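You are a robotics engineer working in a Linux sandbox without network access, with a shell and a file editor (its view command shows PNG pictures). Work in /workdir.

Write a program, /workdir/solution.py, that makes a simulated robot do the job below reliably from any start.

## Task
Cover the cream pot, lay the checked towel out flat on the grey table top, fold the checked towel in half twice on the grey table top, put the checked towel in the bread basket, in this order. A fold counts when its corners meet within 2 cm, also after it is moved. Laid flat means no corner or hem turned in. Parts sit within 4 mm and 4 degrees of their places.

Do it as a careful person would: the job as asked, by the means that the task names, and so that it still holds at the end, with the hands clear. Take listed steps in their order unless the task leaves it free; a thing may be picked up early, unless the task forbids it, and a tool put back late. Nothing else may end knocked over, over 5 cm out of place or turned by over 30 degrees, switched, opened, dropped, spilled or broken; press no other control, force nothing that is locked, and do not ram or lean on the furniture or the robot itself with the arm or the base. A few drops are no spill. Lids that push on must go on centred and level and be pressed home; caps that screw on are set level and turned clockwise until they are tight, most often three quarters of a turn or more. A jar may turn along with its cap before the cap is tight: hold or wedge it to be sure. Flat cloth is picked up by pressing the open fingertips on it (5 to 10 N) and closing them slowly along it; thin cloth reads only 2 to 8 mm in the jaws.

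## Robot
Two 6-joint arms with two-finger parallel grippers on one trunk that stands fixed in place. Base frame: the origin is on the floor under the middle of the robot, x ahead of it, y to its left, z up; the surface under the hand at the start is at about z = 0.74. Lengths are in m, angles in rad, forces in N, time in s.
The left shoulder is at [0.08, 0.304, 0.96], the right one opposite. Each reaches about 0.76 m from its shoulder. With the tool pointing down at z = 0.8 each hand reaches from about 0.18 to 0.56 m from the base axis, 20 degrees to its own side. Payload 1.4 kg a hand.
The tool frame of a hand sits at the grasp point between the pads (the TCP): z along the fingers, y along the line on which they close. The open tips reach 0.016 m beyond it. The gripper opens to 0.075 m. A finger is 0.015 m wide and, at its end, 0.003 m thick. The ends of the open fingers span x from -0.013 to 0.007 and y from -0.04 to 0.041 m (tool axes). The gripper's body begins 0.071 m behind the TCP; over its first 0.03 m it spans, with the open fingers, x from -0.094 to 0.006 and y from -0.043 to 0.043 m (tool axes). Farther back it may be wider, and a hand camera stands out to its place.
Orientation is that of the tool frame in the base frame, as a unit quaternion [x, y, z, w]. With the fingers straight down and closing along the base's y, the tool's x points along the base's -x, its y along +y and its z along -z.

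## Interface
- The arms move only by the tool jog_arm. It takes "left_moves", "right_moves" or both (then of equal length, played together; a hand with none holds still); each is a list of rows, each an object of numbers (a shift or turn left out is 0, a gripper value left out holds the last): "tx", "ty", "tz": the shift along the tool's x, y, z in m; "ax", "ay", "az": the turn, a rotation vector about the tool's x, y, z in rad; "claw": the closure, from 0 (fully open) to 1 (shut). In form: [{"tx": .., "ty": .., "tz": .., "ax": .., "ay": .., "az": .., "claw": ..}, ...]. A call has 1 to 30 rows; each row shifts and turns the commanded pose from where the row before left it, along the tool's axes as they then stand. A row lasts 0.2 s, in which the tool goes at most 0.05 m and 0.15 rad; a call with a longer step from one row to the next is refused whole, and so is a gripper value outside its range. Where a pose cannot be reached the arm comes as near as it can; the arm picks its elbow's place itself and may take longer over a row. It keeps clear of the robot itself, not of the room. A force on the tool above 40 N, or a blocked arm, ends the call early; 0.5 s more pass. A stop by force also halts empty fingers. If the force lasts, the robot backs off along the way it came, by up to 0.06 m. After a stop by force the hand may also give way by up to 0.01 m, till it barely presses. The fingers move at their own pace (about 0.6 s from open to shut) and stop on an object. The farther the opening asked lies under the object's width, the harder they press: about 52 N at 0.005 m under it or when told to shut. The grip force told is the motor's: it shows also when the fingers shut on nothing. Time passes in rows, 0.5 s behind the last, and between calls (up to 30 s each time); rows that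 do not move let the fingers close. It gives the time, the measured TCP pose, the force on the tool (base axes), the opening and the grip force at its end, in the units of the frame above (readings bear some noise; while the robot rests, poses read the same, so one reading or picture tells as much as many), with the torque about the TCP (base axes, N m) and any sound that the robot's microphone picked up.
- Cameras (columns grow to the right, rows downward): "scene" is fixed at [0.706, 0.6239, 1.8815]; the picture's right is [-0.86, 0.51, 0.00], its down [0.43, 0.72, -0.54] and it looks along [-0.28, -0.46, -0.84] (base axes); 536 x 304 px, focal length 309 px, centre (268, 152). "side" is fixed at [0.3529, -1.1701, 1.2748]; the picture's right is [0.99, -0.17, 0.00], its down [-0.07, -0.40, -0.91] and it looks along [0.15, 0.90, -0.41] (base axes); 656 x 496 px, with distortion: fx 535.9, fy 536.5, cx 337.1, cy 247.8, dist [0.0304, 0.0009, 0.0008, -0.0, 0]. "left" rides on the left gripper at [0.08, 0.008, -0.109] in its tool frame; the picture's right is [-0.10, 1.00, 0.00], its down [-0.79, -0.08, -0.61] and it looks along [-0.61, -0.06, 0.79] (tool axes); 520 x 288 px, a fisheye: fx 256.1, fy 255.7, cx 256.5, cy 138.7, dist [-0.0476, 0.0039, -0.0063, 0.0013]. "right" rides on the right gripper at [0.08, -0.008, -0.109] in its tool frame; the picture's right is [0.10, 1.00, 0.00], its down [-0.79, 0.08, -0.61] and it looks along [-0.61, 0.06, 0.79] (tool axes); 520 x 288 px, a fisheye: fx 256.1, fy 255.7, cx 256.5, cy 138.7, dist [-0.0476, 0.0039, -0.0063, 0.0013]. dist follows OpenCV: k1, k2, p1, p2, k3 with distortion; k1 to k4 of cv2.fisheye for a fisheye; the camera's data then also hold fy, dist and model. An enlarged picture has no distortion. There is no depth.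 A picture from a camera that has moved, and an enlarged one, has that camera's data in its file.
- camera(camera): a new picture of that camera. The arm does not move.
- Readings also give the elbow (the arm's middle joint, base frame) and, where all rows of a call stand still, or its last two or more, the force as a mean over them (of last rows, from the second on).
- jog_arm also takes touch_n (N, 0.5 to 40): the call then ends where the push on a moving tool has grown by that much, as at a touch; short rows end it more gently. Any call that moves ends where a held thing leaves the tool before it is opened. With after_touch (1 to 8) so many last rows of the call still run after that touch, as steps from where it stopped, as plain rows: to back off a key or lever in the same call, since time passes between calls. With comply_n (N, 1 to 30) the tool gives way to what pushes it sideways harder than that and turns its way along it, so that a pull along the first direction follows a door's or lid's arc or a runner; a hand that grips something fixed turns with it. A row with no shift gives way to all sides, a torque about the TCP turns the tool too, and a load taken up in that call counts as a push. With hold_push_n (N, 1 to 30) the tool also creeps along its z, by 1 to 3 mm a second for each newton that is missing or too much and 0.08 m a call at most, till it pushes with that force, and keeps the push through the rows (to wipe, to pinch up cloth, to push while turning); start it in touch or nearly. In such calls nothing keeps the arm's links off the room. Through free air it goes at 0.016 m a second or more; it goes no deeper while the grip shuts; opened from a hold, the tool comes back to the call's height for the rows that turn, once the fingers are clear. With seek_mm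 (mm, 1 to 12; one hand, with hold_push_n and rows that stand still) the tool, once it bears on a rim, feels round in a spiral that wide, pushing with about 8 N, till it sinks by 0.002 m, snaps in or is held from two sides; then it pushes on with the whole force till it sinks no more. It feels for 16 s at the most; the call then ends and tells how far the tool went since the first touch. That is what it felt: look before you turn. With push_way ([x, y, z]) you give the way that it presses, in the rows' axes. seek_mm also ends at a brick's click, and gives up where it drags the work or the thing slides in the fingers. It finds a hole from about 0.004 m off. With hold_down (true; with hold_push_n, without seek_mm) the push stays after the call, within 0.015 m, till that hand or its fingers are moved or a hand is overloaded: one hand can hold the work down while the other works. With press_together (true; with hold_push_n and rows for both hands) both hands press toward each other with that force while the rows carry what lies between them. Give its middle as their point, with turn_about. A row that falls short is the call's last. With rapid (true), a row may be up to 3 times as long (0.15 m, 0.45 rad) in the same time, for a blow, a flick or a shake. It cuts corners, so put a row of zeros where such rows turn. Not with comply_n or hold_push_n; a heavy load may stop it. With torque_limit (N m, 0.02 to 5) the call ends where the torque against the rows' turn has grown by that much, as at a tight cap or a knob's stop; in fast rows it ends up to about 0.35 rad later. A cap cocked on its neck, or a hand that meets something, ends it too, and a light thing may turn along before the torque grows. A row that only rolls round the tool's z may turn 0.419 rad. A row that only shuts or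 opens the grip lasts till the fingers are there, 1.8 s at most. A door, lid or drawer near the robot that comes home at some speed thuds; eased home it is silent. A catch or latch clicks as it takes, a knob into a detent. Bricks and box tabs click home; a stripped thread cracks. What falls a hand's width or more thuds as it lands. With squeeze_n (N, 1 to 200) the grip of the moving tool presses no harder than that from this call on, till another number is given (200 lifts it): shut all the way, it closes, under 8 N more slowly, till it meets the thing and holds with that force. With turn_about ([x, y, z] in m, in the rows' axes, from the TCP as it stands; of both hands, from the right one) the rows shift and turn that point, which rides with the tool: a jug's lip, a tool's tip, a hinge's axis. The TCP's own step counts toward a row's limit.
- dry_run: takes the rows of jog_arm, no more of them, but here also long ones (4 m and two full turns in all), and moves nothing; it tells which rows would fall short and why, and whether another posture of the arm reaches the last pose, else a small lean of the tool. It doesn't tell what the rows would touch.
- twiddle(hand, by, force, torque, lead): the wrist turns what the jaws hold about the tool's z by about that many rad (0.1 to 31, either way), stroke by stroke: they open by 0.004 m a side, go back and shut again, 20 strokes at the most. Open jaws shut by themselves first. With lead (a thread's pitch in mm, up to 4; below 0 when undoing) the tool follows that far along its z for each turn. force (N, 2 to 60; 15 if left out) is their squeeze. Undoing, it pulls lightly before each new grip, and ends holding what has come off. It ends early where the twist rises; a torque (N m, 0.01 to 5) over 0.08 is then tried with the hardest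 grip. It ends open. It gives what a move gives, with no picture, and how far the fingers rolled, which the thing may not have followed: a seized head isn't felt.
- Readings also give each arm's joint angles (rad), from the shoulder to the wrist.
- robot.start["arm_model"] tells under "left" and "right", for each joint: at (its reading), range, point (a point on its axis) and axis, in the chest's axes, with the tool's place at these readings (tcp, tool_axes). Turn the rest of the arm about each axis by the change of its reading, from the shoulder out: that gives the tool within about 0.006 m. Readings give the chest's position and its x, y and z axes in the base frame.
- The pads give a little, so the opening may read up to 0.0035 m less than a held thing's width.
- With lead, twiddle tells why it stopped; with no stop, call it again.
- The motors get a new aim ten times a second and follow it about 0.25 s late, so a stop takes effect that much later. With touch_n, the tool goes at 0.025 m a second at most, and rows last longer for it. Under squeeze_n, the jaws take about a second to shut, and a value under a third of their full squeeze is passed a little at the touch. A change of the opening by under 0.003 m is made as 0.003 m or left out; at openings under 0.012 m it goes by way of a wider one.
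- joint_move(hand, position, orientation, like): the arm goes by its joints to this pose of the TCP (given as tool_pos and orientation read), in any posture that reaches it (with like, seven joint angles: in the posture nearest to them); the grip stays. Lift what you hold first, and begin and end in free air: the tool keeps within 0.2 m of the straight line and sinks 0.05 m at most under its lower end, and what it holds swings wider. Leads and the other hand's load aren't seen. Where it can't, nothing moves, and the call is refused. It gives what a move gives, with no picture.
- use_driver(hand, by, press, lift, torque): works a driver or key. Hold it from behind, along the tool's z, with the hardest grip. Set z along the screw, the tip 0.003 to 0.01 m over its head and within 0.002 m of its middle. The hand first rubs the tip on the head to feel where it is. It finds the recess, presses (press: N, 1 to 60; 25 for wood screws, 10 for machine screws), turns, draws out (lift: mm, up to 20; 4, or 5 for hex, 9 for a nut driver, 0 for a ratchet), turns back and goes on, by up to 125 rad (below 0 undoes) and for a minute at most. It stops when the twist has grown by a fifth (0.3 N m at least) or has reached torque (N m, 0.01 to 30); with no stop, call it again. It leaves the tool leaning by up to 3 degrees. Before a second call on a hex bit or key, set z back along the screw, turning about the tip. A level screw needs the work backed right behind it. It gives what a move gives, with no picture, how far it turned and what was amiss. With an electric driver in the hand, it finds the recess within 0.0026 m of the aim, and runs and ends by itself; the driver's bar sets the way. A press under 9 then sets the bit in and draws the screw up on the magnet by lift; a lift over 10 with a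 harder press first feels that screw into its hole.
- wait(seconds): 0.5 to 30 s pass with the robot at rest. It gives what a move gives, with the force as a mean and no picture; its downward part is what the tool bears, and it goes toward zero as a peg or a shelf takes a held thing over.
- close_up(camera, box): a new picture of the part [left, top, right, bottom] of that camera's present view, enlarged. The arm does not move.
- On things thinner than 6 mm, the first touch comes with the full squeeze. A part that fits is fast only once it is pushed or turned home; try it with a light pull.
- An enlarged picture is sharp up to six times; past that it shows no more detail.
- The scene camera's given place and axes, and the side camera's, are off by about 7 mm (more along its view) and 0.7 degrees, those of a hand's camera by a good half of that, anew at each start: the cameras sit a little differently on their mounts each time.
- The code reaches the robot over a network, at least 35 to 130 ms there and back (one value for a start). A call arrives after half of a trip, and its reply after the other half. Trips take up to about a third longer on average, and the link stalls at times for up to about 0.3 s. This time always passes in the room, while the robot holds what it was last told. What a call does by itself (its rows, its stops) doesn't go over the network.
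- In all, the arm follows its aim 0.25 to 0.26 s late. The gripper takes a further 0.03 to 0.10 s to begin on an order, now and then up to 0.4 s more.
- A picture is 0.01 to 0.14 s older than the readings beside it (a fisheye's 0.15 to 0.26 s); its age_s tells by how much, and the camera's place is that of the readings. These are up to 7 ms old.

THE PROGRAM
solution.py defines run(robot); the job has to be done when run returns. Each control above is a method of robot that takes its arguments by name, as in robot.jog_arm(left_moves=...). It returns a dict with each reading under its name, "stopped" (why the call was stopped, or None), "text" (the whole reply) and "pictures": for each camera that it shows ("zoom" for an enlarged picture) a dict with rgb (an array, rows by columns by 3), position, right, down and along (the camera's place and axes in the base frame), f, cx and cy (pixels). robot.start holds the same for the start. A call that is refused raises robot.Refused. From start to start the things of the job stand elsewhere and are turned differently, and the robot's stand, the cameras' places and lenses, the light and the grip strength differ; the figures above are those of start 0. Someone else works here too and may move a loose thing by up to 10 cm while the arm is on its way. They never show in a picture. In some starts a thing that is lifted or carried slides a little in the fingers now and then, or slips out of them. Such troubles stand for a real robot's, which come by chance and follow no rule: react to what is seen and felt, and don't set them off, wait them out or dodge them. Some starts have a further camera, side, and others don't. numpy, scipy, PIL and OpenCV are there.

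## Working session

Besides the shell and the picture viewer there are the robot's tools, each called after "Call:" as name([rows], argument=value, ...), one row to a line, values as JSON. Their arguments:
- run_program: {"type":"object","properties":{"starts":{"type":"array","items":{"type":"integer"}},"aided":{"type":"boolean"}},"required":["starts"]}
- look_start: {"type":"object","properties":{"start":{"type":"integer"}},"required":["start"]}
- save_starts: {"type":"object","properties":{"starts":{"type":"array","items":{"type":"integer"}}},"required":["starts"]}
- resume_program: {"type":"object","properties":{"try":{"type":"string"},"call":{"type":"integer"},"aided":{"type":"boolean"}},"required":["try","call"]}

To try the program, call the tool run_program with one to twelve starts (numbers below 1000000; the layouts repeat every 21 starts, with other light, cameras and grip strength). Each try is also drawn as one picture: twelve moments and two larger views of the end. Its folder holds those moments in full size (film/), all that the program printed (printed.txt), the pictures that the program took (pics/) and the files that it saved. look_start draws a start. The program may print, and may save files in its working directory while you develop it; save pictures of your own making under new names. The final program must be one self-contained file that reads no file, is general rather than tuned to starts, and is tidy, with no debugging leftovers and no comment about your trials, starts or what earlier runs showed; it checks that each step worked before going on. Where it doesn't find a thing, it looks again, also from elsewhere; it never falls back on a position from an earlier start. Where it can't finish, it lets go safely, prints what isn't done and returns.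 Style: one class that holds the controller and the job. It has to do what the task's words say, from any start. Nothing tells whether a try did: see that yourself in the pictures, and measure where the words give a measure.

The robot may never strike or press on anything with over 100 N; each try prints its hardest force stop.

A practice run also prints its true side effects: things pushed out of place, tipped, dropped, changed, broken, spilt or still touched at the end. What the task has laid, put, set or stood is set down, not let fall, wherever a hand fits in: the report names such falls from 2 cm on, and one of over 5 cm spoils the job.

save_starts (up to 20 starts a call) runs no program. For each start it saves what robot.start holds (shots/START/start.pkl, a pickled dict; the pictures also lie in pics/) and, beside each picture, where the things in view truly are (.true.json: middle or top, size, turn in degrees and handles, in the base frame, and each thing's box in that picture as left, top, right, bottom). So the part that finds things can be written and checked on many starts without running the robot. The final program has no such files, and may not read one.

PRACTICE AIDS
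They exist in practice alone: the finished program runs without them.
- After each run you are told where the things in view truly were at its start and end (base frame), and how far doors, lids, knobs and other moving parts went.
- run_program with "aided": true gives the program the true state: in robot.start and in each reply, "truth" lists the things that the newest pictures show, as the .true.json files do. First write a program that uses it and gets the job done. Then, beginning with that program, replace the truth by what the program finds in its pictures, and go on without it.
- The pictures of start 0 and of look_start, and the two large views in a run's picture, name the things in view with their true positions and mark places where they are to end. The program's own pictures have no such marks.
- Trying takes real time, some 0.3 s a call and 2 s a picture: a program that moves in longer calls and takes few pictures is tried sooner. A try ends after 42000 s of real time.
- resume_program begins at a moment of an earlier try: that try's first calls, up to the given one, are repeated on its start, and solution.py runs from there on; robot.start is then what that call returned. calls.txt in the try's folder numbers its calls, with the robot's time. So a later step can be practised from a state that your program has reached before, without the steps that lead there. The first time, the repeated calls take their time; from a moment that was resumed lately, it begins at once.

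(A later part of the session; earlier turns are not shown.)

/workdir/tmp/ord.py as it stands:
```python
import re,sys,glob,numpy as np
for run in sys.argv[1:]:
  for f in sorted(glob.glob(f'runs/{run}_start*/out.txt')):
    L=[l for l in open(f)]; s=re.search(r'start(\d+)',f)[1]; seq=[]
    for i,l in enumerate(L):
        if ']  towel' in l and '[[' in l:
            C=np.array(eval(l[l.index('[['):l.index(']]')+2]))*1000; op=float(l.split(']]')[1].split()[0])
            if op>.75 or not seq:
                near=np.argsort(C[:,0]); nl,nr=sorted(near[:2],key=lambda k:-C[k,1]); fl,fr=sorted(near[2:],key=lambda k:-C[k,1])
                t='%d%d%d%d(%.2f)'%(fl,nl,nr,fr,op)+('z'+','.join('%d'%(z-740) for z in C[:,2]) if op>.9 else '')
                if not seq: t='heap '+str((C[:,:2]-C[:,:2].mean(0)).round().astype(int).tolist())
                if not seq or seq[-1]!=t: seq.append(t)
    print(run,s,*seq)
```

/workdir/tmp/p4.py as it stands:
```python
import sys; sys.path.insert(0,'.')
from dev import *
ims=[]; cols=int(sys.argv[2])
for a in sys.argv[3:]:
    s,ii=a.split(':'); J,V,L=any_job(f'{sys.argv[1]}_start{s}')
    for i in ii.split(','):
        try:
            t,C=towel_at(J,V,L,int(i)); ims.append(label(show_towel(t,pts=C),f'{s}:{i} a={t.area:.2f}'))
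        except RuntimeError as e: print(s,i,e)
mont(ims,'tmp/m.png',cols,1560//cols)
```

Call:
run_program(starts=[147,148,150,153,155,156,157,158,160,161,165,166], aided=true)

```text
start 147: the program ran to its end; ended at 878 s after 538 calls; force stops 0; side effects: none; picture: runs/067_start147/film.png
truly, at the start (base frame, m): sour cream lid middle [0.564, 0.436, 0.765], turned 175.0 degrees; checked towel middle [0.34, 0.402, 0.764], its own corners [[0.261, 0.333, 0.741], [0.258, 0.469, 0.741], [0.307, 0.421, 0.779], [0.361, 0.315, 0.741]], 23% lying open; grey table top top [0.485, -0.025, 0.74], turned -90.0 degrees; basket top [0.345, -0.362, 0.745], turned -99.0 degrees; sour cream pot middle [0.535, 0.28, 0.775], turned -90.0 degrees; serving board middle [0.535, 0.33, 0.744], turned -90.0 degrees
truly, at the end (base frame, m): sour cream lid middle [0.534, 0.278, 0.814], turned 146.0 degrees; checked towel middle [0.295, 0.274, 0.742], its own corners [[0.407, 0.011, 0.741], [0.498, 0.476, 0.741], [0.171, 0.533, 0.742], [0.129, 0.059, 0.743]], 92% lying open; grey table top top [0.485, -0.025, 0.74], turned -90.0 degrees; basket top [0.345, -0.362, 0.745], turned -99.0 degrees; serving board middle [0.535, 0.33, 0.744], turned -90.0 degrees; sour cream pot middle [0.535, 0.28, 0.775], turned -90.0 degrees
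truly, parts that move: door lever turns from 0 (shut) to 40 (open) degrees: -0 at the start, -0 to -0 on the way, -0 at the end

start 148: the program ran to its end; ended at 1169 s after 653 calls; force stops 0; side effects: none; picture: runs/067_start148/film.png
truly, at the start (base frame, m): sour cream lid middle [0.595, 0.196, 0.767], turned -108.0 degrees; checked towel middle [0.429, 0.197, 0.764], its own corners [[0.343, 0.136, 0.75], [0.361, 0.273, 0.742], [0.41, 0.223, 0.783], [0.452, 0.095, 0.771]], 20% lying open; grey table top top [0.585, -0.225, 0.74], turned -90.0 degrees; basket top [0.451, -0.518, 0.745], turned -104.0 degrees
truly, at the end (base frame, m): sour cream lid middle [0.637, 0.08, 0.814], turned -118.0 degrees; checked towel middle [0.427, 0.244, 0.756], its own corners [[0.465, 0.23, 0.741], [0.407, 0.38, 0.741], [0.424, 0.331, 0.743], [0.38, 0.048, 0.741]], 26% lying open; grey table top top [0.585, -0.225, 0.74], turned -90.0 degrees; basket top [0.451, -0.518, 0.745], turned -104.0 degrees; serving board middle [0.635, 0.13, 0.744], turned -90.0 degrees; sour cream pot middle [0.635, 0.08, 0.775], turned -90.0 degrees

start 150: the program ran to its end; ended at 299 s after 171 calls; force stops 0; side effects: none; picture: runs/067_start150/film.png
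truly, at the start (base frame, m): sour cream lid middle [0.275, 0.726, 0.767], turned -116.0 degrees; checked towel middle [0.174, 0.596, 0.764], its own corners [[0.129, 0.502, 0.743], [0.062, 0.618, 0.746], [0.136, 0.608, 0.777], [0.238, 0.518, 0.762]], 21% lying open; grey table top top [0.573, 0.396, 0.74], turned -45.0 degrees; basket top [0.716, 0.027, 0.745], turned -53.0 degrees; serving board middle [0.357, 0.682, 0.744], turned -45.0 degrees; sour cream pot middle [0.392, 0.647, 0.775], turned -45.0 degrees
truly, at the end (base frame, m): sour cream lid middle [0.393, 0.643, 0.814], turned -133.0 degrees; checked towel middle [0.372, 0.411, 0.764], its own corners [[0.292, 0.482, 0.741], [0.394, 0.406, 0.813], [0.29, 0.358, 0.749], [0.489, 0.377, 0.741]], 18% lying open; grey table top top [0.573, 0.396, 0.74], turned -45.0 degrees; basket top [0.716, 0.027, 0.745], turned -53.0 degrees; sour cream pot middle [0.394, 0.645, 0.775], turned -43.0 degrees; bread basket middle [0.716, 0.027, 0.762], turned -53.0 degrees; serving board middle [0.357, 0.679, 0.744], turned -43.0 degrees
truly, parts that move: pink bun box left front ear turns from 90 (shut) to 0 (open) degrees: -0 at the start, -0 to -0 on the way, -0 at the end; pink bun box left outer wall turns from 90 (shut) to 0 (open) degrees: 0 at the start, 0 to 0 on the way, 0 at the end; pink bun box left wall top turns from 90 (shut) to 0 (open) degrees: 0 at the start, 0 to 0 on the way, 0 at the end; pink bun box front wall turns from 90 (shut) to 0 (open) degrees: 0 at the start, 0 to 0 on the way, 0 at the end; pink bun box left inner wall turns from 90 (shut) to 0 (open) degrees: 0 at the start, 0 to 0 on the way, 0 at the end; pink bun box left back ear turns from 90 (shut) to 0 (open) degrees: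 0 at the start, 0 to 0 on the way, 0 at the end; pink bun box back wall turns from 90 (shut) to 0 (open) degrees: -0 at the start, -0 to -0 on the way, -0 at the end; pink bun box right front ear turns from 90 (shut) to 0 (open) degrees: -0 at the start, -0 to -0 on the way, -0 at the end

start 153: the program ran to its end; ended at 943 s after 599 calls; force stops 0; side effects: none; picture: runs/067_start153/film.png
truly, at the start (base frame, m): sour cream lid middle [0.656, 0.304, 0.767], turned -143.0 degrees; checked towel middle [0.411, 0.262, 0.763], its own corners [[0.313, 0.238, 0.741], [0.366, 0.377, 0.742], [0.41, 0.296, 0.783], [0.383, 0.166, 0.757]], 21% lying open; grey table top top [0.585, -0.125, 0.74], turned -90.0 degrees; basket top [0.441, -0.395, 0.745], turned -68.0 degrees; sour cream pot middle [0.635, 0.18, 0.775], turned -90.0 degrees; serving board middle [0.635, 0.23, 0.744], turned -90.0 degrees; bread basket middle [0.441, -0.395, 0.762], turned -68.0 degrees
truly, at the end (base frame, m): sour cream lid middle [0.639, 0.178, 0.814], turned -156.0 degrees; checked towel middle [0.429, 0.187, 0.743], its own corners [[0.542, 0.267, 0.741], [0.524, 0.259, 0.772], [0.536, 0.274, 0.743], [0.538, 0.271, 0.742]], 26% lying open; grey table top top [0.585, -0.125, 0.74], turned -90.0 degrees; basket top [0.441, -0.395, 0.745], turned -68.0 degrees; serving board middle [0.636, 0.23, 0.744], turned -90.0 degrees; sour cream pot middle [0.636, 0.179, 0.775], turned -89.0 degrees

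start 155: the program ran to its end; ended at 932 s after 601 calls; force stops 0; side effects: none; picture: runs/067_start155/film.png
truly, at the start (base frame, m): sour cream lid middle [0.641, 0.042, 0.765], turned 24.0 degrees; checked towel middle [0.365, 0.053, 0.764], its own corners [[0.256, 0.026, 0.741], [0.322, 0.152, 0.741], [0.36, 0.067, 0.792], [0.345, -0.033, 0.759]], 21% lying open; grey table top top [0.535, -0.375, 0.74], turned -90.0 degrees; basket top [0.395, -0.688, 0.745], turned -96.0 degrees; sour cream pot middle [0.585, -0.07, 0.775], turned -90.0 degrees; serving board middle [0.585, -0.02, 0.744], turned -90.0 degrees
truly, at the end (base frame, m): sour cream lid middle [0.586, -0.071, 0.814], turned 14.0 degrees; checked towel middle [0.378, -0.329, 0.761], its own corners [[0.398, -0.257, 0.741], [0.427, -0.347, 0.741], [0.376, -0.342, 0.741], [0.385, -0.275, 0.741]], 15% lying open; grey table top top [0.535, -0.375, 0.74], turned -90.0 degrees; basket top [0.395, -0.688, 0.745], turned -96.0 degrees; sour cream pot middle [0.584, -0.07, 0.775], turned -89.0 degrees

start 156: the program ran to its end; ended at 790 s after 509 calls; force stops 0; side effects: none; picture: runs/067_start156/film.png
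truly, at the start (base frame, m): sour cream lid middle [0.695, 0.303, 0.764], turned 160.0 degrees; checked towel middle [0.399, 0.267, 0.763], its own corners [[0.3, 0.239, 0.741], [0.358, 0.357, 0.741], [0.392, 0.288, 0.792], [0.379, 0.155, 0.764]], 21% lying open; grey table top top [0.585, -0.125, 0.74], turned -90.0 degrees; basket top [0.41, -0.423, 0.745], turned -93.0 degrees; sour cream pot middle [0.635, 0.18, 0.775], turned -90.0 degrees; serving board middle [0.635, 0.23, 0.744], turned -90.0 degrees
truly, at the end (base frame, m): sour cream lid middle [0.636, 0.18, 0.814], turned 147.0 degrees; checked towel middle [0.404, -0.43, 0.748], its own corners [[0.496, -0.53, 0.748], [0.501, -0.517, 0.765], [0.51, -0.519, 0.758], [0.505, -0.525, 0.746]], 27% lying open; grey table top top [0.585, -0.125, 0.74], turned -90.0 degrees; basket top [0.41, -0.423, 0.745], turned -93.0 degrees; bread basket middle [0.41, -0.423, 0.762], turned -93.0 degrees

start 157: the program ran to its end; ended at 925 s after 548 calls; force stops 0; side effects: none; picture: runs/067_start157/film.png
truly, at the start (base frame, m): sour cream lid middle [0.6, 0.283, 0.767], turned 45.0 degrees; checked towel middle [0.43, 0.27, 0.761], its own corners [[0.332, 0.233, 0.741], [0.371, 0.376, 0.749], [0.411, 0.305, 0.776], [0.431, 0.162, 0.774]], 22% lying open; grey table top top [0.585, -0.125, 0.74], turned -90.0 degrees; basket top [0.445, -0.453, 0.745], turned -67.0 degrees
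truly, at the end (base frame, m): sour cream lid middle [0.638, 0.18, 0.814], turned 36.0 degrees; checked towel middle [0.374, 0.172, 0.75], its own corners [[0.322, 0.396, 0.741], [0.353, -0.02, 0.764], [0.391, 0.007, 0.743], [0.482, 0.383, 0.742]], 49% lying open; grey table top top [0.585, -0.125, 0.74], turned -90.0 degrees; basket top [0.445, -0.453, 0.745], turned -67.0 degrees; serving board middle [0.636, 0.23, 0.744], turned -90.0 degrees; sour cream pot middle [0.637, 0.179, 0.775], turned -89.0 degrees

start 158: the program ran to its end; ended at 897 s after 541 calls; force stops 0; side effects: none; picture: runs/067_start158/film.png
truly, at the start (base frame, m): sour cream lid middle [0.622, 0.21, 0.767], turned 117.0 degrees; checked towel middle [0.44, 0.269, 0.764], its own corners [[0.354, 0.213, 0.745], [0.374, 0.349, 0.741], [0.419, 0.293, 0.789], [0.458, 0.159, 0.756]], 20% lying open; grey table top top [0.585, -0.225, 0.74], turned -90.0 degrees; basket top [0.439, -0.56, 0.745], turned -77.0 degrees; sour cream pot middle [0.635, 0.08, 0.775], turned -90.0 degrees; serving board middle [0.635, 0.13, 0.744], turned -90.0 degrees
truly, at the end (base frame, m): sour cream lid middle [0.637, 0.08, 0.814], turned 106.0 degrees; checked towel middle [0.336, 0.069, 0.754], its own corners [[0.358, 0.295, 0.75], [0.326, -0.11, 0.758], [0.38, 0.02, 0.741], [0.494, 0.198, 0.741]], 31% lying open; grey table top top [0.585, -0.225, 0.74], turned -90.0 degrees; basket top [0.439, -0.56, 0.745], turned -77.0 degrees; serving board middle [0.635, 0.13, 0.744], turned -90.0 degrees; sour cream pot middle [0.635, 0.08, 0.775], turned -90.0 degrees

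start 160: the program ran to its end; ended at 1024 s after 646 calls; force stops 0; side effects: none; picture: runs/067_start160/film.png
truly, at the start (base frame, m): sour cream lid middle [0.579, 0.261, 0.767], turned -54.0 degrees; checked towel middle [0.373, 0.228, 0.761], its own corners [[0.3, 0.151, 0.741], [0.269, 0.294, 0.749], [0.339, 0.243, 0.779], [0.424, 0.129, 0.771]], 23% lying open; grey table top top [0.535, -0.175, 0.74], turned -90.0 degrees; basket top [0.391, -0.447, 0.745], turned -96.0 degrees; sour cream pot middle [0.585, 0.13, 0.775], turned -90.0 degrees; serving board middle [0.585, 0.18, 0.744], turned -90.0 degrees
truly, at the end (base frame, m): sour cream lid middle [0.584, 0.127, 0.814], turned -67.0 degrees; checked towel middle [0.383, -0.45, 0.749], its own corners [[0.465, -0.556, 0.75], [0.475, -0.552, 0.764], [0.479, -0.552, 0.755], [0.475, -0.553, 0.749]], 26% lying open; grey table top top [0.535, -0.175, 0.74], turned -90.0 degrees; basket top [0.391, -0.447, 0.745], turned -96.0 degrees; bread basket middle [0.391, -0.447, 0.762], turned -96.0 degrees
truly, parts that move: pink bun box left front ear turns from 90 (shut) to 0 (open) degrees: -0 at the start, -0 to -0 on the way, -0 at the end; pink bun box front wall turns from 90 (shut) to 0 (open) degrees: 0 at the start, 0 to 0 on the way, 0 at the end

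start 161: the program ran to its end; ended at 986 s after 559 calls; force stops 0; side effects: none; picture: runs/067_start161/film.png
truly, at the start (base frame, m): sour cream lid middle [0.693, 0.396, 0.765], turned -153.0 degrees; checked towel middle [0.405, 0.43, 0.762], its own corners [[0.308, 0.393, 0.741], [0.342, 0.51, 0.741], [0.373, 0.464, 0.777], [0.413, 0.333, 0.741]], 27% lying open; grey table top top [0.585, -0.025, 0.74], turned -90.0 degrees; basket top [0.41, -0.324, 0.745], turned -92.0 degrees; sour cream pot middle [0.635, 0.28, 0.775], turned -90.0 degrees; bread basket middle [0.41, -0.324, 0.762], turned -92.0 degrees; serving board middle [0.635, 0.33, 0.744], turned -90.0 degrees
truly, at the end (base frame, m): sour cream lid middle [0.637, 0.281, 0.814], turned -165.0 degrees; checked towel middle [0.366, 0.282, 0.751], its own corners [[0.286, 0.3, 0.751], [0.512, 0.48, 0.741], [0.289, 0.483, 0.741], [0.326, 0.033, 0.743]], 40% lying open; grey table top top [0.585, -0.025, 0.74], turned -90.0 degrees; basket top [0.41, -0.324, 0.745], turned -92.0 degrees; serving board middle [0.635, 0.33, 0.744], turned -90.0 degrees; sour cream pot middle [0.635, 0.28, 0.775], turned -90.0 degrees

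start 165: the program ran to its end; ended at 871 s after 546 calls; force stops 0; side effects: none; picture: runs/067_start165/film.png
truly, at the start (base frame, m): sour cream lid middle [0.593, 0.278, 0.765], turned -79.0 degrees; checked towel middle [0.35, 0.369, 0.763], its own corners [[0.261, 0.323, 0.741], [0.286, 0.447, 0.741], [0.323, 0.396, 0.781], [0.37, 0.261, 0.751]], 22% lying open; grey table top top [0.485, -0.125, 0.74], turned -90.0 degrees; basket top [0.345, -0.514, 0.745], turned -99.0 degrees; sour cream pot middle [0.535, 0.18, 0.775], turned -90.0 degrees; serving board middle [0.535, 0.23, 0.744], turned -90.0 degrees
truly, at the end (base frame, m): sour cream lid middle [0.537, 0.179, 0.814], turned -90.0 degrees; checked towel middle [0.299, 0.18, 0.743], its own corners [[0.434, -0.055, 0.741], [0.435, 0.416, 0.741], [0.292, 0.411, 0.749], [0.274, -0.047, 0.743]], 69% lying open; grey table top top [0.485, -0.125, 0.74], turned -90.0 degrees; basket top [0.345, -0.514, 0.745], turned -99.0 degrees; serving board middle [0.534, 0.23, 0.744], turned -90.0 degrees; sour cream pot middle [0.535, 0.18, 0.775], turned -90.0 degrees

start 166: the program ran to its end; ended at 933 s after 564 calls; force stops 0; side effects: none; picture: runs/067_start166/film.png
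truly, at the start (base frame, m): sour cream lid middle [0.643, 0.276, 0.764], turned 166.0 degrees; checked towel middle [0.368, 0.281, 0.764], its own corners [[0.287, 0.219, 0.742], [0.299, 0.348, 0.741], [0.341, 0.303, 0.793], [0.409, 0.178, 0.759]], 20% lying open; grey table top top [0.535, -0.175, 0.74], turned -90.0 degrees; basket top [0.379, -0.512, 0.745], turned -89.0 degrees; sour cream pot middle [0.585, 0.13, 0.775], turned -90.0 degrees; serving board middle [0.585, 0.18, 0.744], turned -90.0 degrees
truly, at the end (base frame, m): sour cream lid middle [0.587, 0.13, 0.814], turned 153.0 degrees; checked towel middle [0.319, 0.181, 0.748], its own corners [[0.274, -0.1, 0.741], [0.293, 0.353, 0.762], [0.504, 0.387, 0.743], [0.206, 0.201, 0.744]], 41% lying open; grey table top top [0.535, -0.175, 0.74], turned -90.0 degrees; basket top [0.379, -0.512, 0.745], turned -89.0 degrees; serving board middle [0.585, 0.18, 0.744], turned -90.0 degrees; sour cream pot middle [0.585, 0.13, 0.775], turned -90.0 degrees
```

```bash
cd /workdir; python3 tmp/rounds.py 067 | cut -c1-300; python3 tmp/ord.py 067 | cut -c1-300
```

```text
147 layout 0 [37] TROUBLE lid the lid is not where it was =0.23@88 
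  114s ] s0.566 s0.406 toward(155) =0.59@167 
  250s (0.48,T,T,F)] s0.431 toward(193) =0.73@205 
  312s (0.98,T,T,T),(0.64,F,F,F)] s0.443 away(223) =0.9@235 
  364s (1.08,F,T,F),(0.51,T,F,T)] slide =0.94@247 
  383s (0.98,T,T,T)] slide =0.94@259 
  400s (0.99,T,T,T)] slide =0.94@271 
  420s (1.02,T,T,T)] slide =0.99@283 
  437s (0.98,T,T,T)] s0.435 away(300) =0.81@312 
  493s (0.99,F,T,F),(0.45,T,F,T),(0.3 slide =0.87@324 
  513s (1.01,T,T,T),(0.39,T,F,F)] slide =0.94@336 
  530s (0.85,T,T,T)] slide =0.93@348 
  548s (1.0,T,T,T)] slide =0.98@360 
  565s (0.98,T,T,T)] s0.421 away(378) =0.93@390 
  622s (1.02,F,T,F),(0.99,T,T,T)] slide =0.95@402 
  640s (1.02,T,T,T)] slide =0.98@414 
  658s (0.94,T,T,T)] slide =0.92@426 
  677s (1.03,T,T,T)] slide =1.0@438 
  694s (0.98,T,T,T)] s0.419 toward(456) =0.63@468 
  755s (0.67,T,T,F)] s0.43 toward(486) =0.7@498 
  806s (1.02,T,T,T),(0.78,F,F,F)] s0.422 away(514) =0.9@526 
  858s (0.97,T,T,T),(0.53,T,F,T)] slide =0.92@538 
  877s (0.99,T,T,T),(0.5,T,F,T)]
148 layout 1 =0.2@74 
  92s ] s0.474 s0.446 s0.574 s0.576 s0.42 toward(186) =0.63@198 
  318s (0.96,T,T,F),(0.39,F,F,T),(0.3 s0.441 toward(216) =0.72@228 
  367s (1.11,T,T,T)] [246] TROUBLE the towel has slipped from the jaws =0.23@263 
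  424s ] s0.446 s0.49 s0.508 s0.486 s0.58 s0.416 toward(391) =0.31@403 
  692s ] s0.486 s0.379 toward(445) =0.54@457 
  785s ] s0.582 s0.449 s0.591 s0.447 s0.564 s0.543 s0.575 s0.462 s0.57 s0.479 [636] TROUBLE the towel does not open =0.26@653 
  1168s ]
150 layout 3 [44] TROUBLE lid a move fell short (stopped in row 6 (left hand): the held thing left the tool; the commanded pose is now the =0.21@92 
  121s ] [124] TROUBLE the towel lies out of reach =0.28@141 
  224s ] s0.459 [165] TROUBLE the right hand cannot reach [0.69 0.1  1.12] [167] NOT DONE the right hand cannot reach [0.7  0.08 1.12]  ~~~~~~~~~~~~~~~~~^^^^^^
153 layout 6 =0.21@74 
  93s ] s0.586 s0.431 toward(134) =0.38@146 
  221s ] s0.577 s0.423 toward(205) =0.38@217 
  341s ] s0.507 s0.416 toward(259) =0.46@271 
  439s ] s0.546 s0.396 toward(339) =0.75@351 
  577s (0.51,T,F,T),(0.5,F,F,F)] s0.426 toward(368) =0.64@380 
  627s (0.87,T,T,T)] s0.429 away(399) =0.95@411 
  676s (0.76,F,F,F),(0.66,T,F,T)] s0.428 toward(427) =0.71@439 
  723s (0.92,T,T,T),(0.47,F,F,F)] s0.433 away(456) =0.94@468 
  [468] FLAT m{L-5.2,R-6.6} m{L-1.3,R-5.0} m{R-4.3} m{R1.5} 
  [519] FOLDED 0.527 [10.  10.3] WORST 25 GAP [[11,-10,4],[-16,-19,32],[25,-454,-20],[2,463,-8]] m{R-3.0} 
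  [568] FOLDED 0.266 [15.9 10.4] WORST 20 GAP [[4,-5,-1],[-12,-16,29],[18,8,-31],[-2,3,1]] [581] TROUBLE a move fell short (stopped in row 11 (right hand): the force on the tool changed by as much as was asked; the co =0.26@599 
  942s ]
155 layout 8 =0.21@75 
  99s ] [106] TROUBLE the towel lies out of reach =0.15@123 
  186s ] s0.579 s0.425 toward(181) =0.7@193 
  308s (0.9,T,T,T)] s0.442 away(211) =0.95@223 
  [223] FLAT m{L-4.7,R-7.7} m{L-1.6,R3.3} 
  [261] FOLDED 0.521 [ 7.5 16.7] WORST 6 GAP [[5,-4,1],[-3,-3,2],[22,-474,-1],[-14,473,0]] m{R1.8} 
  [305] FOLDED 0.263 [ 8.  16.6] WORST 8 GAP [[2,-6,-2],[0,-6,1],[5,0,-5],[-3,0,2]] scooped 0.0032 
  [334] FOLDED 0.283 [19.1 18.6] WORST 122 GAP [[-9,-1,-2],[5,113,4],[-16,-121,-7],[2,7,1]] [342] DONE =0.26@357 
  546s ] [384] TROUBLE the towel has slipped from the jaws =0.24@395 
  610s ] s0.5 s0.43 toward(454) =0.68@466 
  746s (0.75,T,T,T),(0.49,F,F,T)] s0.428 away(484) =0.91@496 
  795s (1.02,F,T,F),(0.96,T,T,T),(0.6 slide =0.98@508 
  811s (1.03,F,T,T),(0.99,T,T,T)] slide =0.98@520 
  [520] FLAT m{L-5.3,R-6.6} m{L0.0,R0.8} 
  [558] FOLDED 0.525 [ 7. 18.] WORST 10 GAP [[2,7,6],[9,5,5],[2,474,-1],[-9,-472,2]] m{R1.8} [584] TROUBLE the towel has slipped from the jaws =0.15@601 
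  931s ]
156 layout 9 =0.21@77 
  96s ] s0.47 s0.442 toward(137) =0.37@149 
  218s (0.58,T,F,F),(0.33,F,F,T)] s0.431 toward(167) =0.31@179 
  263s ] s0.541 s0.417 toward(220) =0.31@232 
  366s ] s0.489 s0.588 s0.436 toward(291) =0.74@303 
  497s (0.99,T,T,F),(0.35,F,F,F)] s0.424 toward(321) =0.64@333 
  546s (0.95,T,F,F),(0.58,F,F,T)] s0.43 toward(352) =0.73@364 
  595s (0.97,T,T,F),(0.58,F,F,F)] slide =0.71@376 
  611s (0.97,T,T,T)] slide =1.0@388 
  [388] FLAT m{L-2.6,R-2.6} 
  [417] FOLDED 0.523 [10.1 16.4] WORST 7 GAP [[5,0,2],[3,-6,6],[-1,-466,-1],[3,472,-3]] m{R-4.8} m{R0.4} 
  [471] FOLDED 0.263 [12.9 13.6] WORST 19 GAP [[7,-13,4],[0,-12,6],[10,-4,-14],[-3,3,12]] scooped 0.0034 
  [500] FOLDED 0.278 [15.4 17. ] WORST 18 GAP [[-9,-5,2],[-9,2,7],[-5,-13,-17],[5,6,12]] [509] DONE
157 layout 10 =0.22@72 
  97s ] s0.583 s0.428 toward(133) =0.7@145 
  225s (0.71,T,T,F),(0.65,F,F,F)] s0.433 toward(170) =0.74@182 
  293s (1.0,T,T,T),(0.51,F,F,T),(0.31 s0.432 away(201) =0.98@213 
  [213] FLAT m{L-5.2,R-2.8} m{L3.8} m{L-2.1} 
  [255] FOLDED 0.526 [ 7. 18.] WORST 9 GAP [[8,-3,5],[9,-3,0],[1,-474,5],[-2,474,0]] m{R-2.8} 
  [302] FOLDED 0.267 [10.6 16.4] WORST 13 GAP [[10,-7,-3],[4,-11,1],[5,2,-6],[1,2,2]] scooped 0.0033 
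  [331] FOLDED 0.276 [12.1 15.5] WORST 13 GAP [[-3,-8,-1],[-4,-1,1],[-1,-11,-3],[2,4,1]] [340] DONE =0.27@355 
  554s ] s0.552 [404] TROUBLE the towel's corner is not in view =0.37@416 
  674s ] s0.548 [466] TROUBLE the towel's corner is not in view =0.42@478 
  794s ] s0.456 s0.415 toward(536) =0.49@548 
  924s ]
158 layout 11 =0.2@72 
  98s ] s0.581 s0.416 toward(129) =0.68@141 
  225s (0.85,T,T,F)] s0.441 toward(160) =0.77@172 
  280s (0.93,T,T,T)] s0.433 away(191) =0.95@203 
  [203] FLAT m{L-3.9,R-6.9} m{L-6.1,R-2.1} m{L2.0} 
  [247] FOLDED 0.52 [11.2 18. ] WORST 6 GAP [[2,-4,1],[2,-6,0],[7,-475,0],[-7,477,1]] m{R-2.5} 
  [295] FOLDED 0.272 [15.1 13.7] WORST 16 GAP [[7,-11,-1],[-2,-11,-1],[12,-2,-4],[-3,2,4]] scooped 0.0032 
  [324] FOLDED 0.285 [17.2 19.8] WORST 14 GAP [[-6,-6,0],[-6,2,2],[-1,-14,-4],[1,6,2]] [333] DONE =0.27@348 
  547s ] s0.317 [398] TROUBLE the towel's corner is not in view =0.29@410 
  665s ] s0.557 s0.438 toward(468) =0.46@480 
  797s (0.34,T,T,F)] s0.44 toward(498) =0.43@510 
  844s (0.3,T,F,T)] s0.431 toward(529) =0.31@541 
  896s ]
160 layout 13 =0.23@72 
  96s ] s0.579 s0.419 toward(131) =0.71@143 
  224s (0.94,T,T,F)] s0.439 toward(161) =0.67@173 
  274s (0.72,F,F,T),(0.59,T,T,T)] s0.433 away(190) =0.92@202 
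  324s (1.0,F,T,F),(0.66,T,F,T)] slide =0.99@214 
  342s (1.01,T,T,T)] slide =0.98@226 
  [226] FLAT m{L-5.6,R-6.2} m{L-7.1,R-0.9} m{L-0.3} 
  [267] FOLDED 0.53 [ 9. 12.] WORST 7 GAP [[1,-1,2],[7,-1,-1],[-1,-475,-3],[-5,475,6]] m{R1.6} 
  [312] FOLDED 0.258 [11.1  4.6] WORST 15 GAP [[7,-13,3],[3,-7,-2],[0,-4,-3],[4,-2,8]] [325] TROUBLE a move fell short (stopped in row 10 (right hand): the force on the tool changed by as much as was asked; the co =0.26@343 
  523s ] s0.225 [369] TROUBLE a move fell short (out of reach) =0.18@386 
  610s ] s0.582 s0.423 toward(445) =0.76@457 
  748s (0.97,T,T,F),(0.57,F,F,T)] s0.442 toward(476) =0.79@488 
  801s (1.07,T,T,T),(0.79,F,F,T)] slide =0.66@500 
  820s (1.06,T,T,T)] slide =0.99@512 
  [512] FLAT m{L-4.8,R-3.0} m{L-7.6} m{L0.9} 
  [554] FOLDED 0.529 [ 9.7 11.8] WORST 6 GAP [[2,-5,3],[6,-2,4],[-3,-475,-7],[-1,472,6]] m{R-3.8} m{R0.4} 
  [608] FOLDED 0.258 [13.8  5.2] WORST 11 GAP [[5,-9,-1],[4,-9,5],[-1,0,-10],[2,0,4]] scooped 0.0033 
  [637] FOLDED 0.28 [10.8 20.9] WORST 15 GAP [[-10,-3,1],[-4,0,9],[-10,-4,-14],[4,1,6]] [646] DONE
161 layout 14 =0.27@72 
  91s ] s0.554 s0.584 s0.437 toward(158) =0.35@170 
  263s ] s0.578 s0.425 toward(213) =0.69@225 
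  362s ] s0.544 s0.438 toward(274) =0.3@286 
  478s ] [340] TROUBLE the jaws do not catch the corner =0.27@357 
  604s ] s0.549 s0.385 toward(416) =0.56@428 
  735s ] s0.567 s0.433 toward(470) [471] TROUBLE the towel has slipped from the jaws =0.37@488 
  857s ] s0.571 s0.437 toward(547) =0.4@559 
  986s ]
165 layout 18 =0.22@70 
  90s ] s0.518 s0.43 toward(129) =0.65@141 
  222s (0.77,T,F,F),(0.44,F,F,T)] s0.44 toward(159) =0.77@171 
  272s (0.95,F,T,T),(0.91,T,T,T)] slide =0.75@183 
  291s (0.95,T,T,T)] slide =0.78@195 
  308s (0.98,F,T,T),(0.89,T,T,T)] slide =0.77@207 
  327s (0.95,T,F,T)] slide =0.79@219 
  344s (0.98,F,T,T),(0.9,T,F,T)] s0.429 toward(236) =0.6@248 
  388s (0.81,T,T,T),(0.43,F,F,T)] s0.429 away(265) =0.81@277 
  439s (0.95,F,T,F),(0.58,T,F,T)] slide =0.91@289 
  459s (0.91,T,T,T)] slide =0.98@301 
  476s (0.95,T,T,T)] slide =0.89@313 
  495s (0.97,T,T,T)] slide =1.0@325 
  512s (0.95,T,T,T)] s0.424 away(343) =0.83@355 
  565s (0.77,T,F,T),(0.75,F,T,F),(0.3 slide =0.84@367 
  584s (0.9,T,T,T),(0.66,T,F,F)] slide =0.99@379 
  601s (0.96,T,T,T)] slide =0.86@391 
  620s (0.96,T,T,T)] slide =1.0@403 
  637s (0.94,T,T,T)] s0.425 away(420) =0.88@432 
  688s (0.75,T,T,T)] slide =0.92@444 
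  708s (0.88,T,T,T)] slide =0.97@456 
  725s (0.91,T,T,T)] slide =0.85@468 
  745s (0.94,T,T,T)] slide =1.0@480 
  762s (0.86,T,F,T)] s0.424 toward(497) =0.75@509 
  809s (0.82,T,F,F),(0.69,F,F,T)] s0.418 toward(534) =0.69@546 
  870s (0.93,T,T,T),(0.8,F,F,T)]
166 layout 19 =0.2@72 
  96s ] s0.582 s0.427 toward(129) =0.7@141 
  229s (0.58,T,T,F),(0.55,F,T,F)] s0.431 toward(158) =0.68@170 
  276s (1.04,T,T,T),(0.71,F,F,F)] s0.438 away(188) =0.99@200 
  [200] FLAT m{L-3.8,R-3.0} m{L-5.7} m{L3.9} m{L-4.3} 
  [247] FOLDED 0.529 [11.8 12.4] WORST 4 GAP [[4,2,1],[3,0,4],[-1,-471,-3],[2,473,0]] m{R-0.3} 
  [295] FOLDED 0.262 [15.1  7. ] WORST 15 GAP [[2,-9,0],[1,-4,6],[7,-9,-6],[-6,4,0]] scooped 0.003 
  [324] FOLDED 0.286 [21.7 17.7] WORST 21 GAP [[-10,-2,0],[-2,1,6],[-13,-15,-5],[5,12,-1]] [333] DONE =0.27@348 
  531s ] [379] TROUBLE the towel lies out of reach =0.15@396 
  620s ] [428] TROUBLE the towel lies out of reach =0.13@445 
  712s ] [477] TROUBLE the towel lies out of reach =0.12@494 
  802s ] s0.58 s0.418 toward(552) =0.41@564 
  932s ]
067 147 heap [[-36, -52], [-39, 84], [10, 36], [64, -70]] 1230(0.90) 1230(0.94)z1,1,1,11 1230(0.94)z1,1,-49,2 1230(0.99)z1,1,1,9 1230(0.81) 1230(0.87) 1230(0.94)z7,1,2,10 1230(0.93)z6,1,-4,10 1230(0.98)z6,1,2,10 1230(0.93)z1,1,1,8 1230(0.95)z1,1,1,10 1230(0.98)z1,1,1,10 1230(0.92)z1,1,-42,-7 1230(1.
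067 148 heap [[-48, -46], [-30, 91], [18, 41], [60, -87]] 1230(0.80)
067 150 heap [[-12, -60], [-79, 56], [-6, 46], [97, -44]]
067 153 heap [[-55, -31], [-2, 108], [42, 27], [15, -103]] 1230(0.95)z10,17,22,13 1230(0.94)z11,17,22,14 1230(0.89)
067 155 heap [[-65, -27], [1, 99], [39, 14], [24, -86]] 1230(0.95)z7,1,10,3 1230(0.84) 0321(0.91)z10,3,5,1 0321(0.98)z7,3,4,-12 0321(0.98)z7,2,5,-2 0321(0.88)
067 156 heap [[-57, -21], [1, 97], [35, 28], [22, -105]] 1230(0.88) 1230(1.00)z1,10,1,1 1230(0.91)z1,10,1,1
067 157 heap [[-54, -36], [-15, 107], [25, 36], [45, -107]] 1230(0.98)z4,1,1,11 1230(0.92)z1,1,1,11
067 158 heap [[-47, -40], [-27, 96], [18, 40], [57, -94]] 1230(0.77) 1230(0.95)z1,2,2,2 1230(0.90)
067 160 heap [[-33, -53], [-64, 90], [6, 39], [91, -75]] 1230(0.92)z1,1,1,9 1230(0.99)z1,1,1,-1 1230(0.98)z1,1,1,8 1230(0.89) 2103(0.76) 1230(0.79) 1230(0.99)z1,5,2,12 1230(0.90)
067 161 heap [[-51, -32], [-17, 85], [14, 39], [54, -92]]
067 165 heap [[-49, -34], [-24, 90], [13, 39], [60, -96]] 1230(0.77) 1230(0.78) 1230(0.77) 1230(0.79) 1230(0.81) 1230(0.91)z1,6,1,7 1230(0.98)z1,7,3,8 1230(0.89) 1230(1.00)z1,7,4,8 1230(0.83) 1230(0.84) 1230(0.99)z4,1,5,8 1230(0.86) 1230(1.00)z1,1,5,7 1230(0.88) 1230(0.92)z6,1,4,-16 1230(0.97)z3,1,5
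067 166 heap [[-47, -43], [-35, 86], [7, 41], [75, -84]] 1230(0.99)z1,10,6,1 1230(0.91)z1,5,4,1
```

```bash
cd /workdir; for s in 147 165; do grep -A1 'flat?' runs/067_start$s/out.txt | grep -v '^--' | paste - - | cut -c1-260 | awk '{print}' | grep -E 'flat\? (0\.9|1\.)'; done
```

```text
[235 364s 2283r] flat? 0.942 [ 0.024  0.023 -0.005  0.026] [0.024 0.009 0.046 0.007] [-0.006 -0.013 -0.319 -0.305]	[235 364s 2283r]   TRUE sides [304. 447. 303. 472.] z [ 1.  1.  4. 11.] x [ -10.   -5. -304. -313.]
[247 383s 2358r] flat? 0.947 [-0.008  0.015  0.034  0.028] [0.02  0.015 0.03  0.021] [-0.038 -0.024 -0.339 -0.34 ]	[247 383s 2358r]   TRUE sides [333. 474. 328. 435.] z [ 1.  1.  1. 11.] x [ -21.  -37. -365. -354.]
[259 400s 2431r] flat? 0.96 [-0.004  0.007  0.024  0.024] [0.011 0.008 0.026 0.02 ] [-0.034 -0.018 -0.341 -0.34 ]	[259 400s 2431r]   TRUE sides [331. 473. 331. 441.] z [ 1.  1.  1. 11.] x [ -16.  -33. -364. -347.]
[283 437s 2584r] flat? 0.963 [-0.     0.006 -0.01   0.03 ] [0.002 0.006 0.014 0.013] [-0.036 -0.017 -0.341 -0.336]	[283 437s 2584r]   TRUE sides [332. 468. 337. 477.] z [1. 1. 1. 9.] x [ -16.  -35. -372. -347.]
[336 530s 3201r] flat? 0.948 [ 0.01  -0.    -0.     0.018] [0.004 0.007 0.021 0.002] [-0.028 -0.01  -0.34  -0.34 ]	[336 530s 3201r]   TRUE sides [333. 457. 331. 465.] z [ 7.  1.  2. 10.] x [ -10.  -25. -356. -343.]
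[348 548s 3282r] flat? 0.905 [-0.007  0.002  0.024  0.062] [0.044 0.023 0.004 0.019] [-0.074 -0.013 -0.34  -0.339]	[348 548s 3282r]   TRUE sides [332. 474. 328. 436.] z [ 6.  1. -4. 10.] x [ -12.  -72. -396. -343.]
[360 565s 3369r] flat? 0.975 [-0.002 -0.    -0.004  0.022] [0.012 0.006 0.007 0.012] [-0.032 -0.011 -0.34  -0.34 ]	[360 565s 3369r]   TRUE sides [332. 471. 334. 470.] z [ 6.  1.  2. 10.] x [ -11.  -32. -366. -343.]
[390 622s 3760r] flat? 0.979 [ 0.004  0.038 -0.007  0.006] [0.041 0.005 0.011 0.009] [-0.01  -0.004 -0.296 -0.334]	[390 622s 3760r]   TRUE sides [290. 465. 327. 473.] z [1. 1. 1. 8.] x [  -2.   -7. -334. -292.]
[402 640s 3852r] flat? 0.905 [-0.007  0.045 -0.004  0.023] [0.018 0.01  0.005 0.002] [-0.033 -0.054 -0.338 -0.34 ]	[402 640s 3852r]   TRUE sides [296. 475. 331. 472.] z [ 1.  1.  1. 10.] x [ -52.  -30. -362. -347.]
[414 658s 3925r] flat? 0.951 [ 0.002  0.008 -0.006  0.024] [0.003 0.006 0.017 0.004] [-0.033 -0.02  -0.342 -0.34 ]	[414 658s 3925r]   TRUE sides [332. 463. 333. 471.] z [ 1.  1.  1. 10.] x [ -15.  -31. -364. -347.]
[438 694s 4071r] flat? 0.957 [ 0.002  0.01  -0.01   0.024] [0.004 0.008 0.011 0.008] [-0.034 -0.018 -0.338 -0.34 ]	[438 694s 4071r]   TRUE sides [333. 465. 336. 477.] z [2. 1. 1. 9.] x [ -17.  -31. -367. -350.]
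[526 858s 5107r] flat? 0.941 [-0.001  0.053 -0.005  0.003] [0.044 0.014 0.013 0.005] [-0.008 -0.026 -0.303 -0.334]	[526 858s 5107r]   TRUE sides [273. 468. 328. 473.] z [1. 1. 2. 2.] x [ -23.   -7. -334. -296.]
[538 877s 5189r] flat? 0.902 [-0.007  0.068 -0.005  0.   ] [0.071 0.003 0.005 0.007] [-0.001 -0.084 -0.341 -0.326]	[538 877s 5189r]   TRUE sides [282. 474. 332. 476.] z [1. 1. 2. 3.] x [ -81.    1. -327. -360.]
[301 476s 2873r] flat? 0.954 [-0.006  0.021  0.006  0.02 ] [0.014 0.006 0.005 0.003] [-0.029 -0.032 -0.34  -0.339]	[301 476s 2873r]   TRUE sides [334. 474. 329. 464.] z [1. 7. 3. 8.] x [ -30.  -32. -361. -363.]
[325 512s 3058r] flat? 0.943 [-0.004  0.022 -0.002  0.028] [0.006 0.003 0.009 0.006] [-0.037 -0.03  -0.338 -0.339]	[325 512s 3058r]   TRUE sides [332. 472. 334. 471.] z [1. 7. 4. 8.] x [ -30.  -39. -373. -362.]
[379 601s 3601r] flat? 0.943 [-0.002  0.022 -0.002  0.024] [0.009 0.002 0.008 0.004] [-0.032 -0.029 -0.338 -0.339]	[379 601s 3601r]   TRUE sides [332. 469. 332. 470.] z [4. 1. 5. 8.] x [ -29.  -33. -366. -362.]
[403 637s 3801r] flat? 0.946 [-0.004  0.022 -0.004  0.026] [0.007 0.004 0.006 0.004] [-0.033 -0.031 -0.34  -0.337]	[403 637s 3801r]   TRUE sides [332. 472. 335. 472.] z [1. 1. 5. 7.] x [ -32.  -32. -368. -364.]
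[432 688s 4098r] flat? 0.933 [0.011 0.038 0.002 0.021] [0.017 0.015 0.015 0.011] [-0.016 -0.034 -0.326 -0.325]	[432 688s 4098r]   TRUE sides [281. 464. 302. 471.] z [8. 1. 4. 8.] x [ -36.  -21. -323. -318.]
[456 725s 4269r] flat? 0.945 [-0.004  0.022  0.002  0.028] [0.009 0.012 0.004 0.008] [-0.037 -0.029 -0.338 -0.339]	[456 725s 4269r]   TRUE sides [329. 472. 329. 465.] z [3. 1. 5. 9.] x [ -30.  -38. -367. -360.]
[480 762s 4422r] flat? 0.946 [-0.004  0.024 -0.002  0.026] [0.006 0.006 0.006 0.005] [-0.035 -0.034 -0.34  -0.339]	[480 762s 4422r]   TRUE sides [330. 470. 336. 472.] z [2. 1. 4. 9.] x [ -33.  -35. -371. -363.]
```

```bash
cd /workdir; export OMP_NUM_THREADS=1; python3 tmp/p4.py 067 4 147:235,247,283,360,414,438 165:301,325,379,403,456,480
```

```text
(no output)
```

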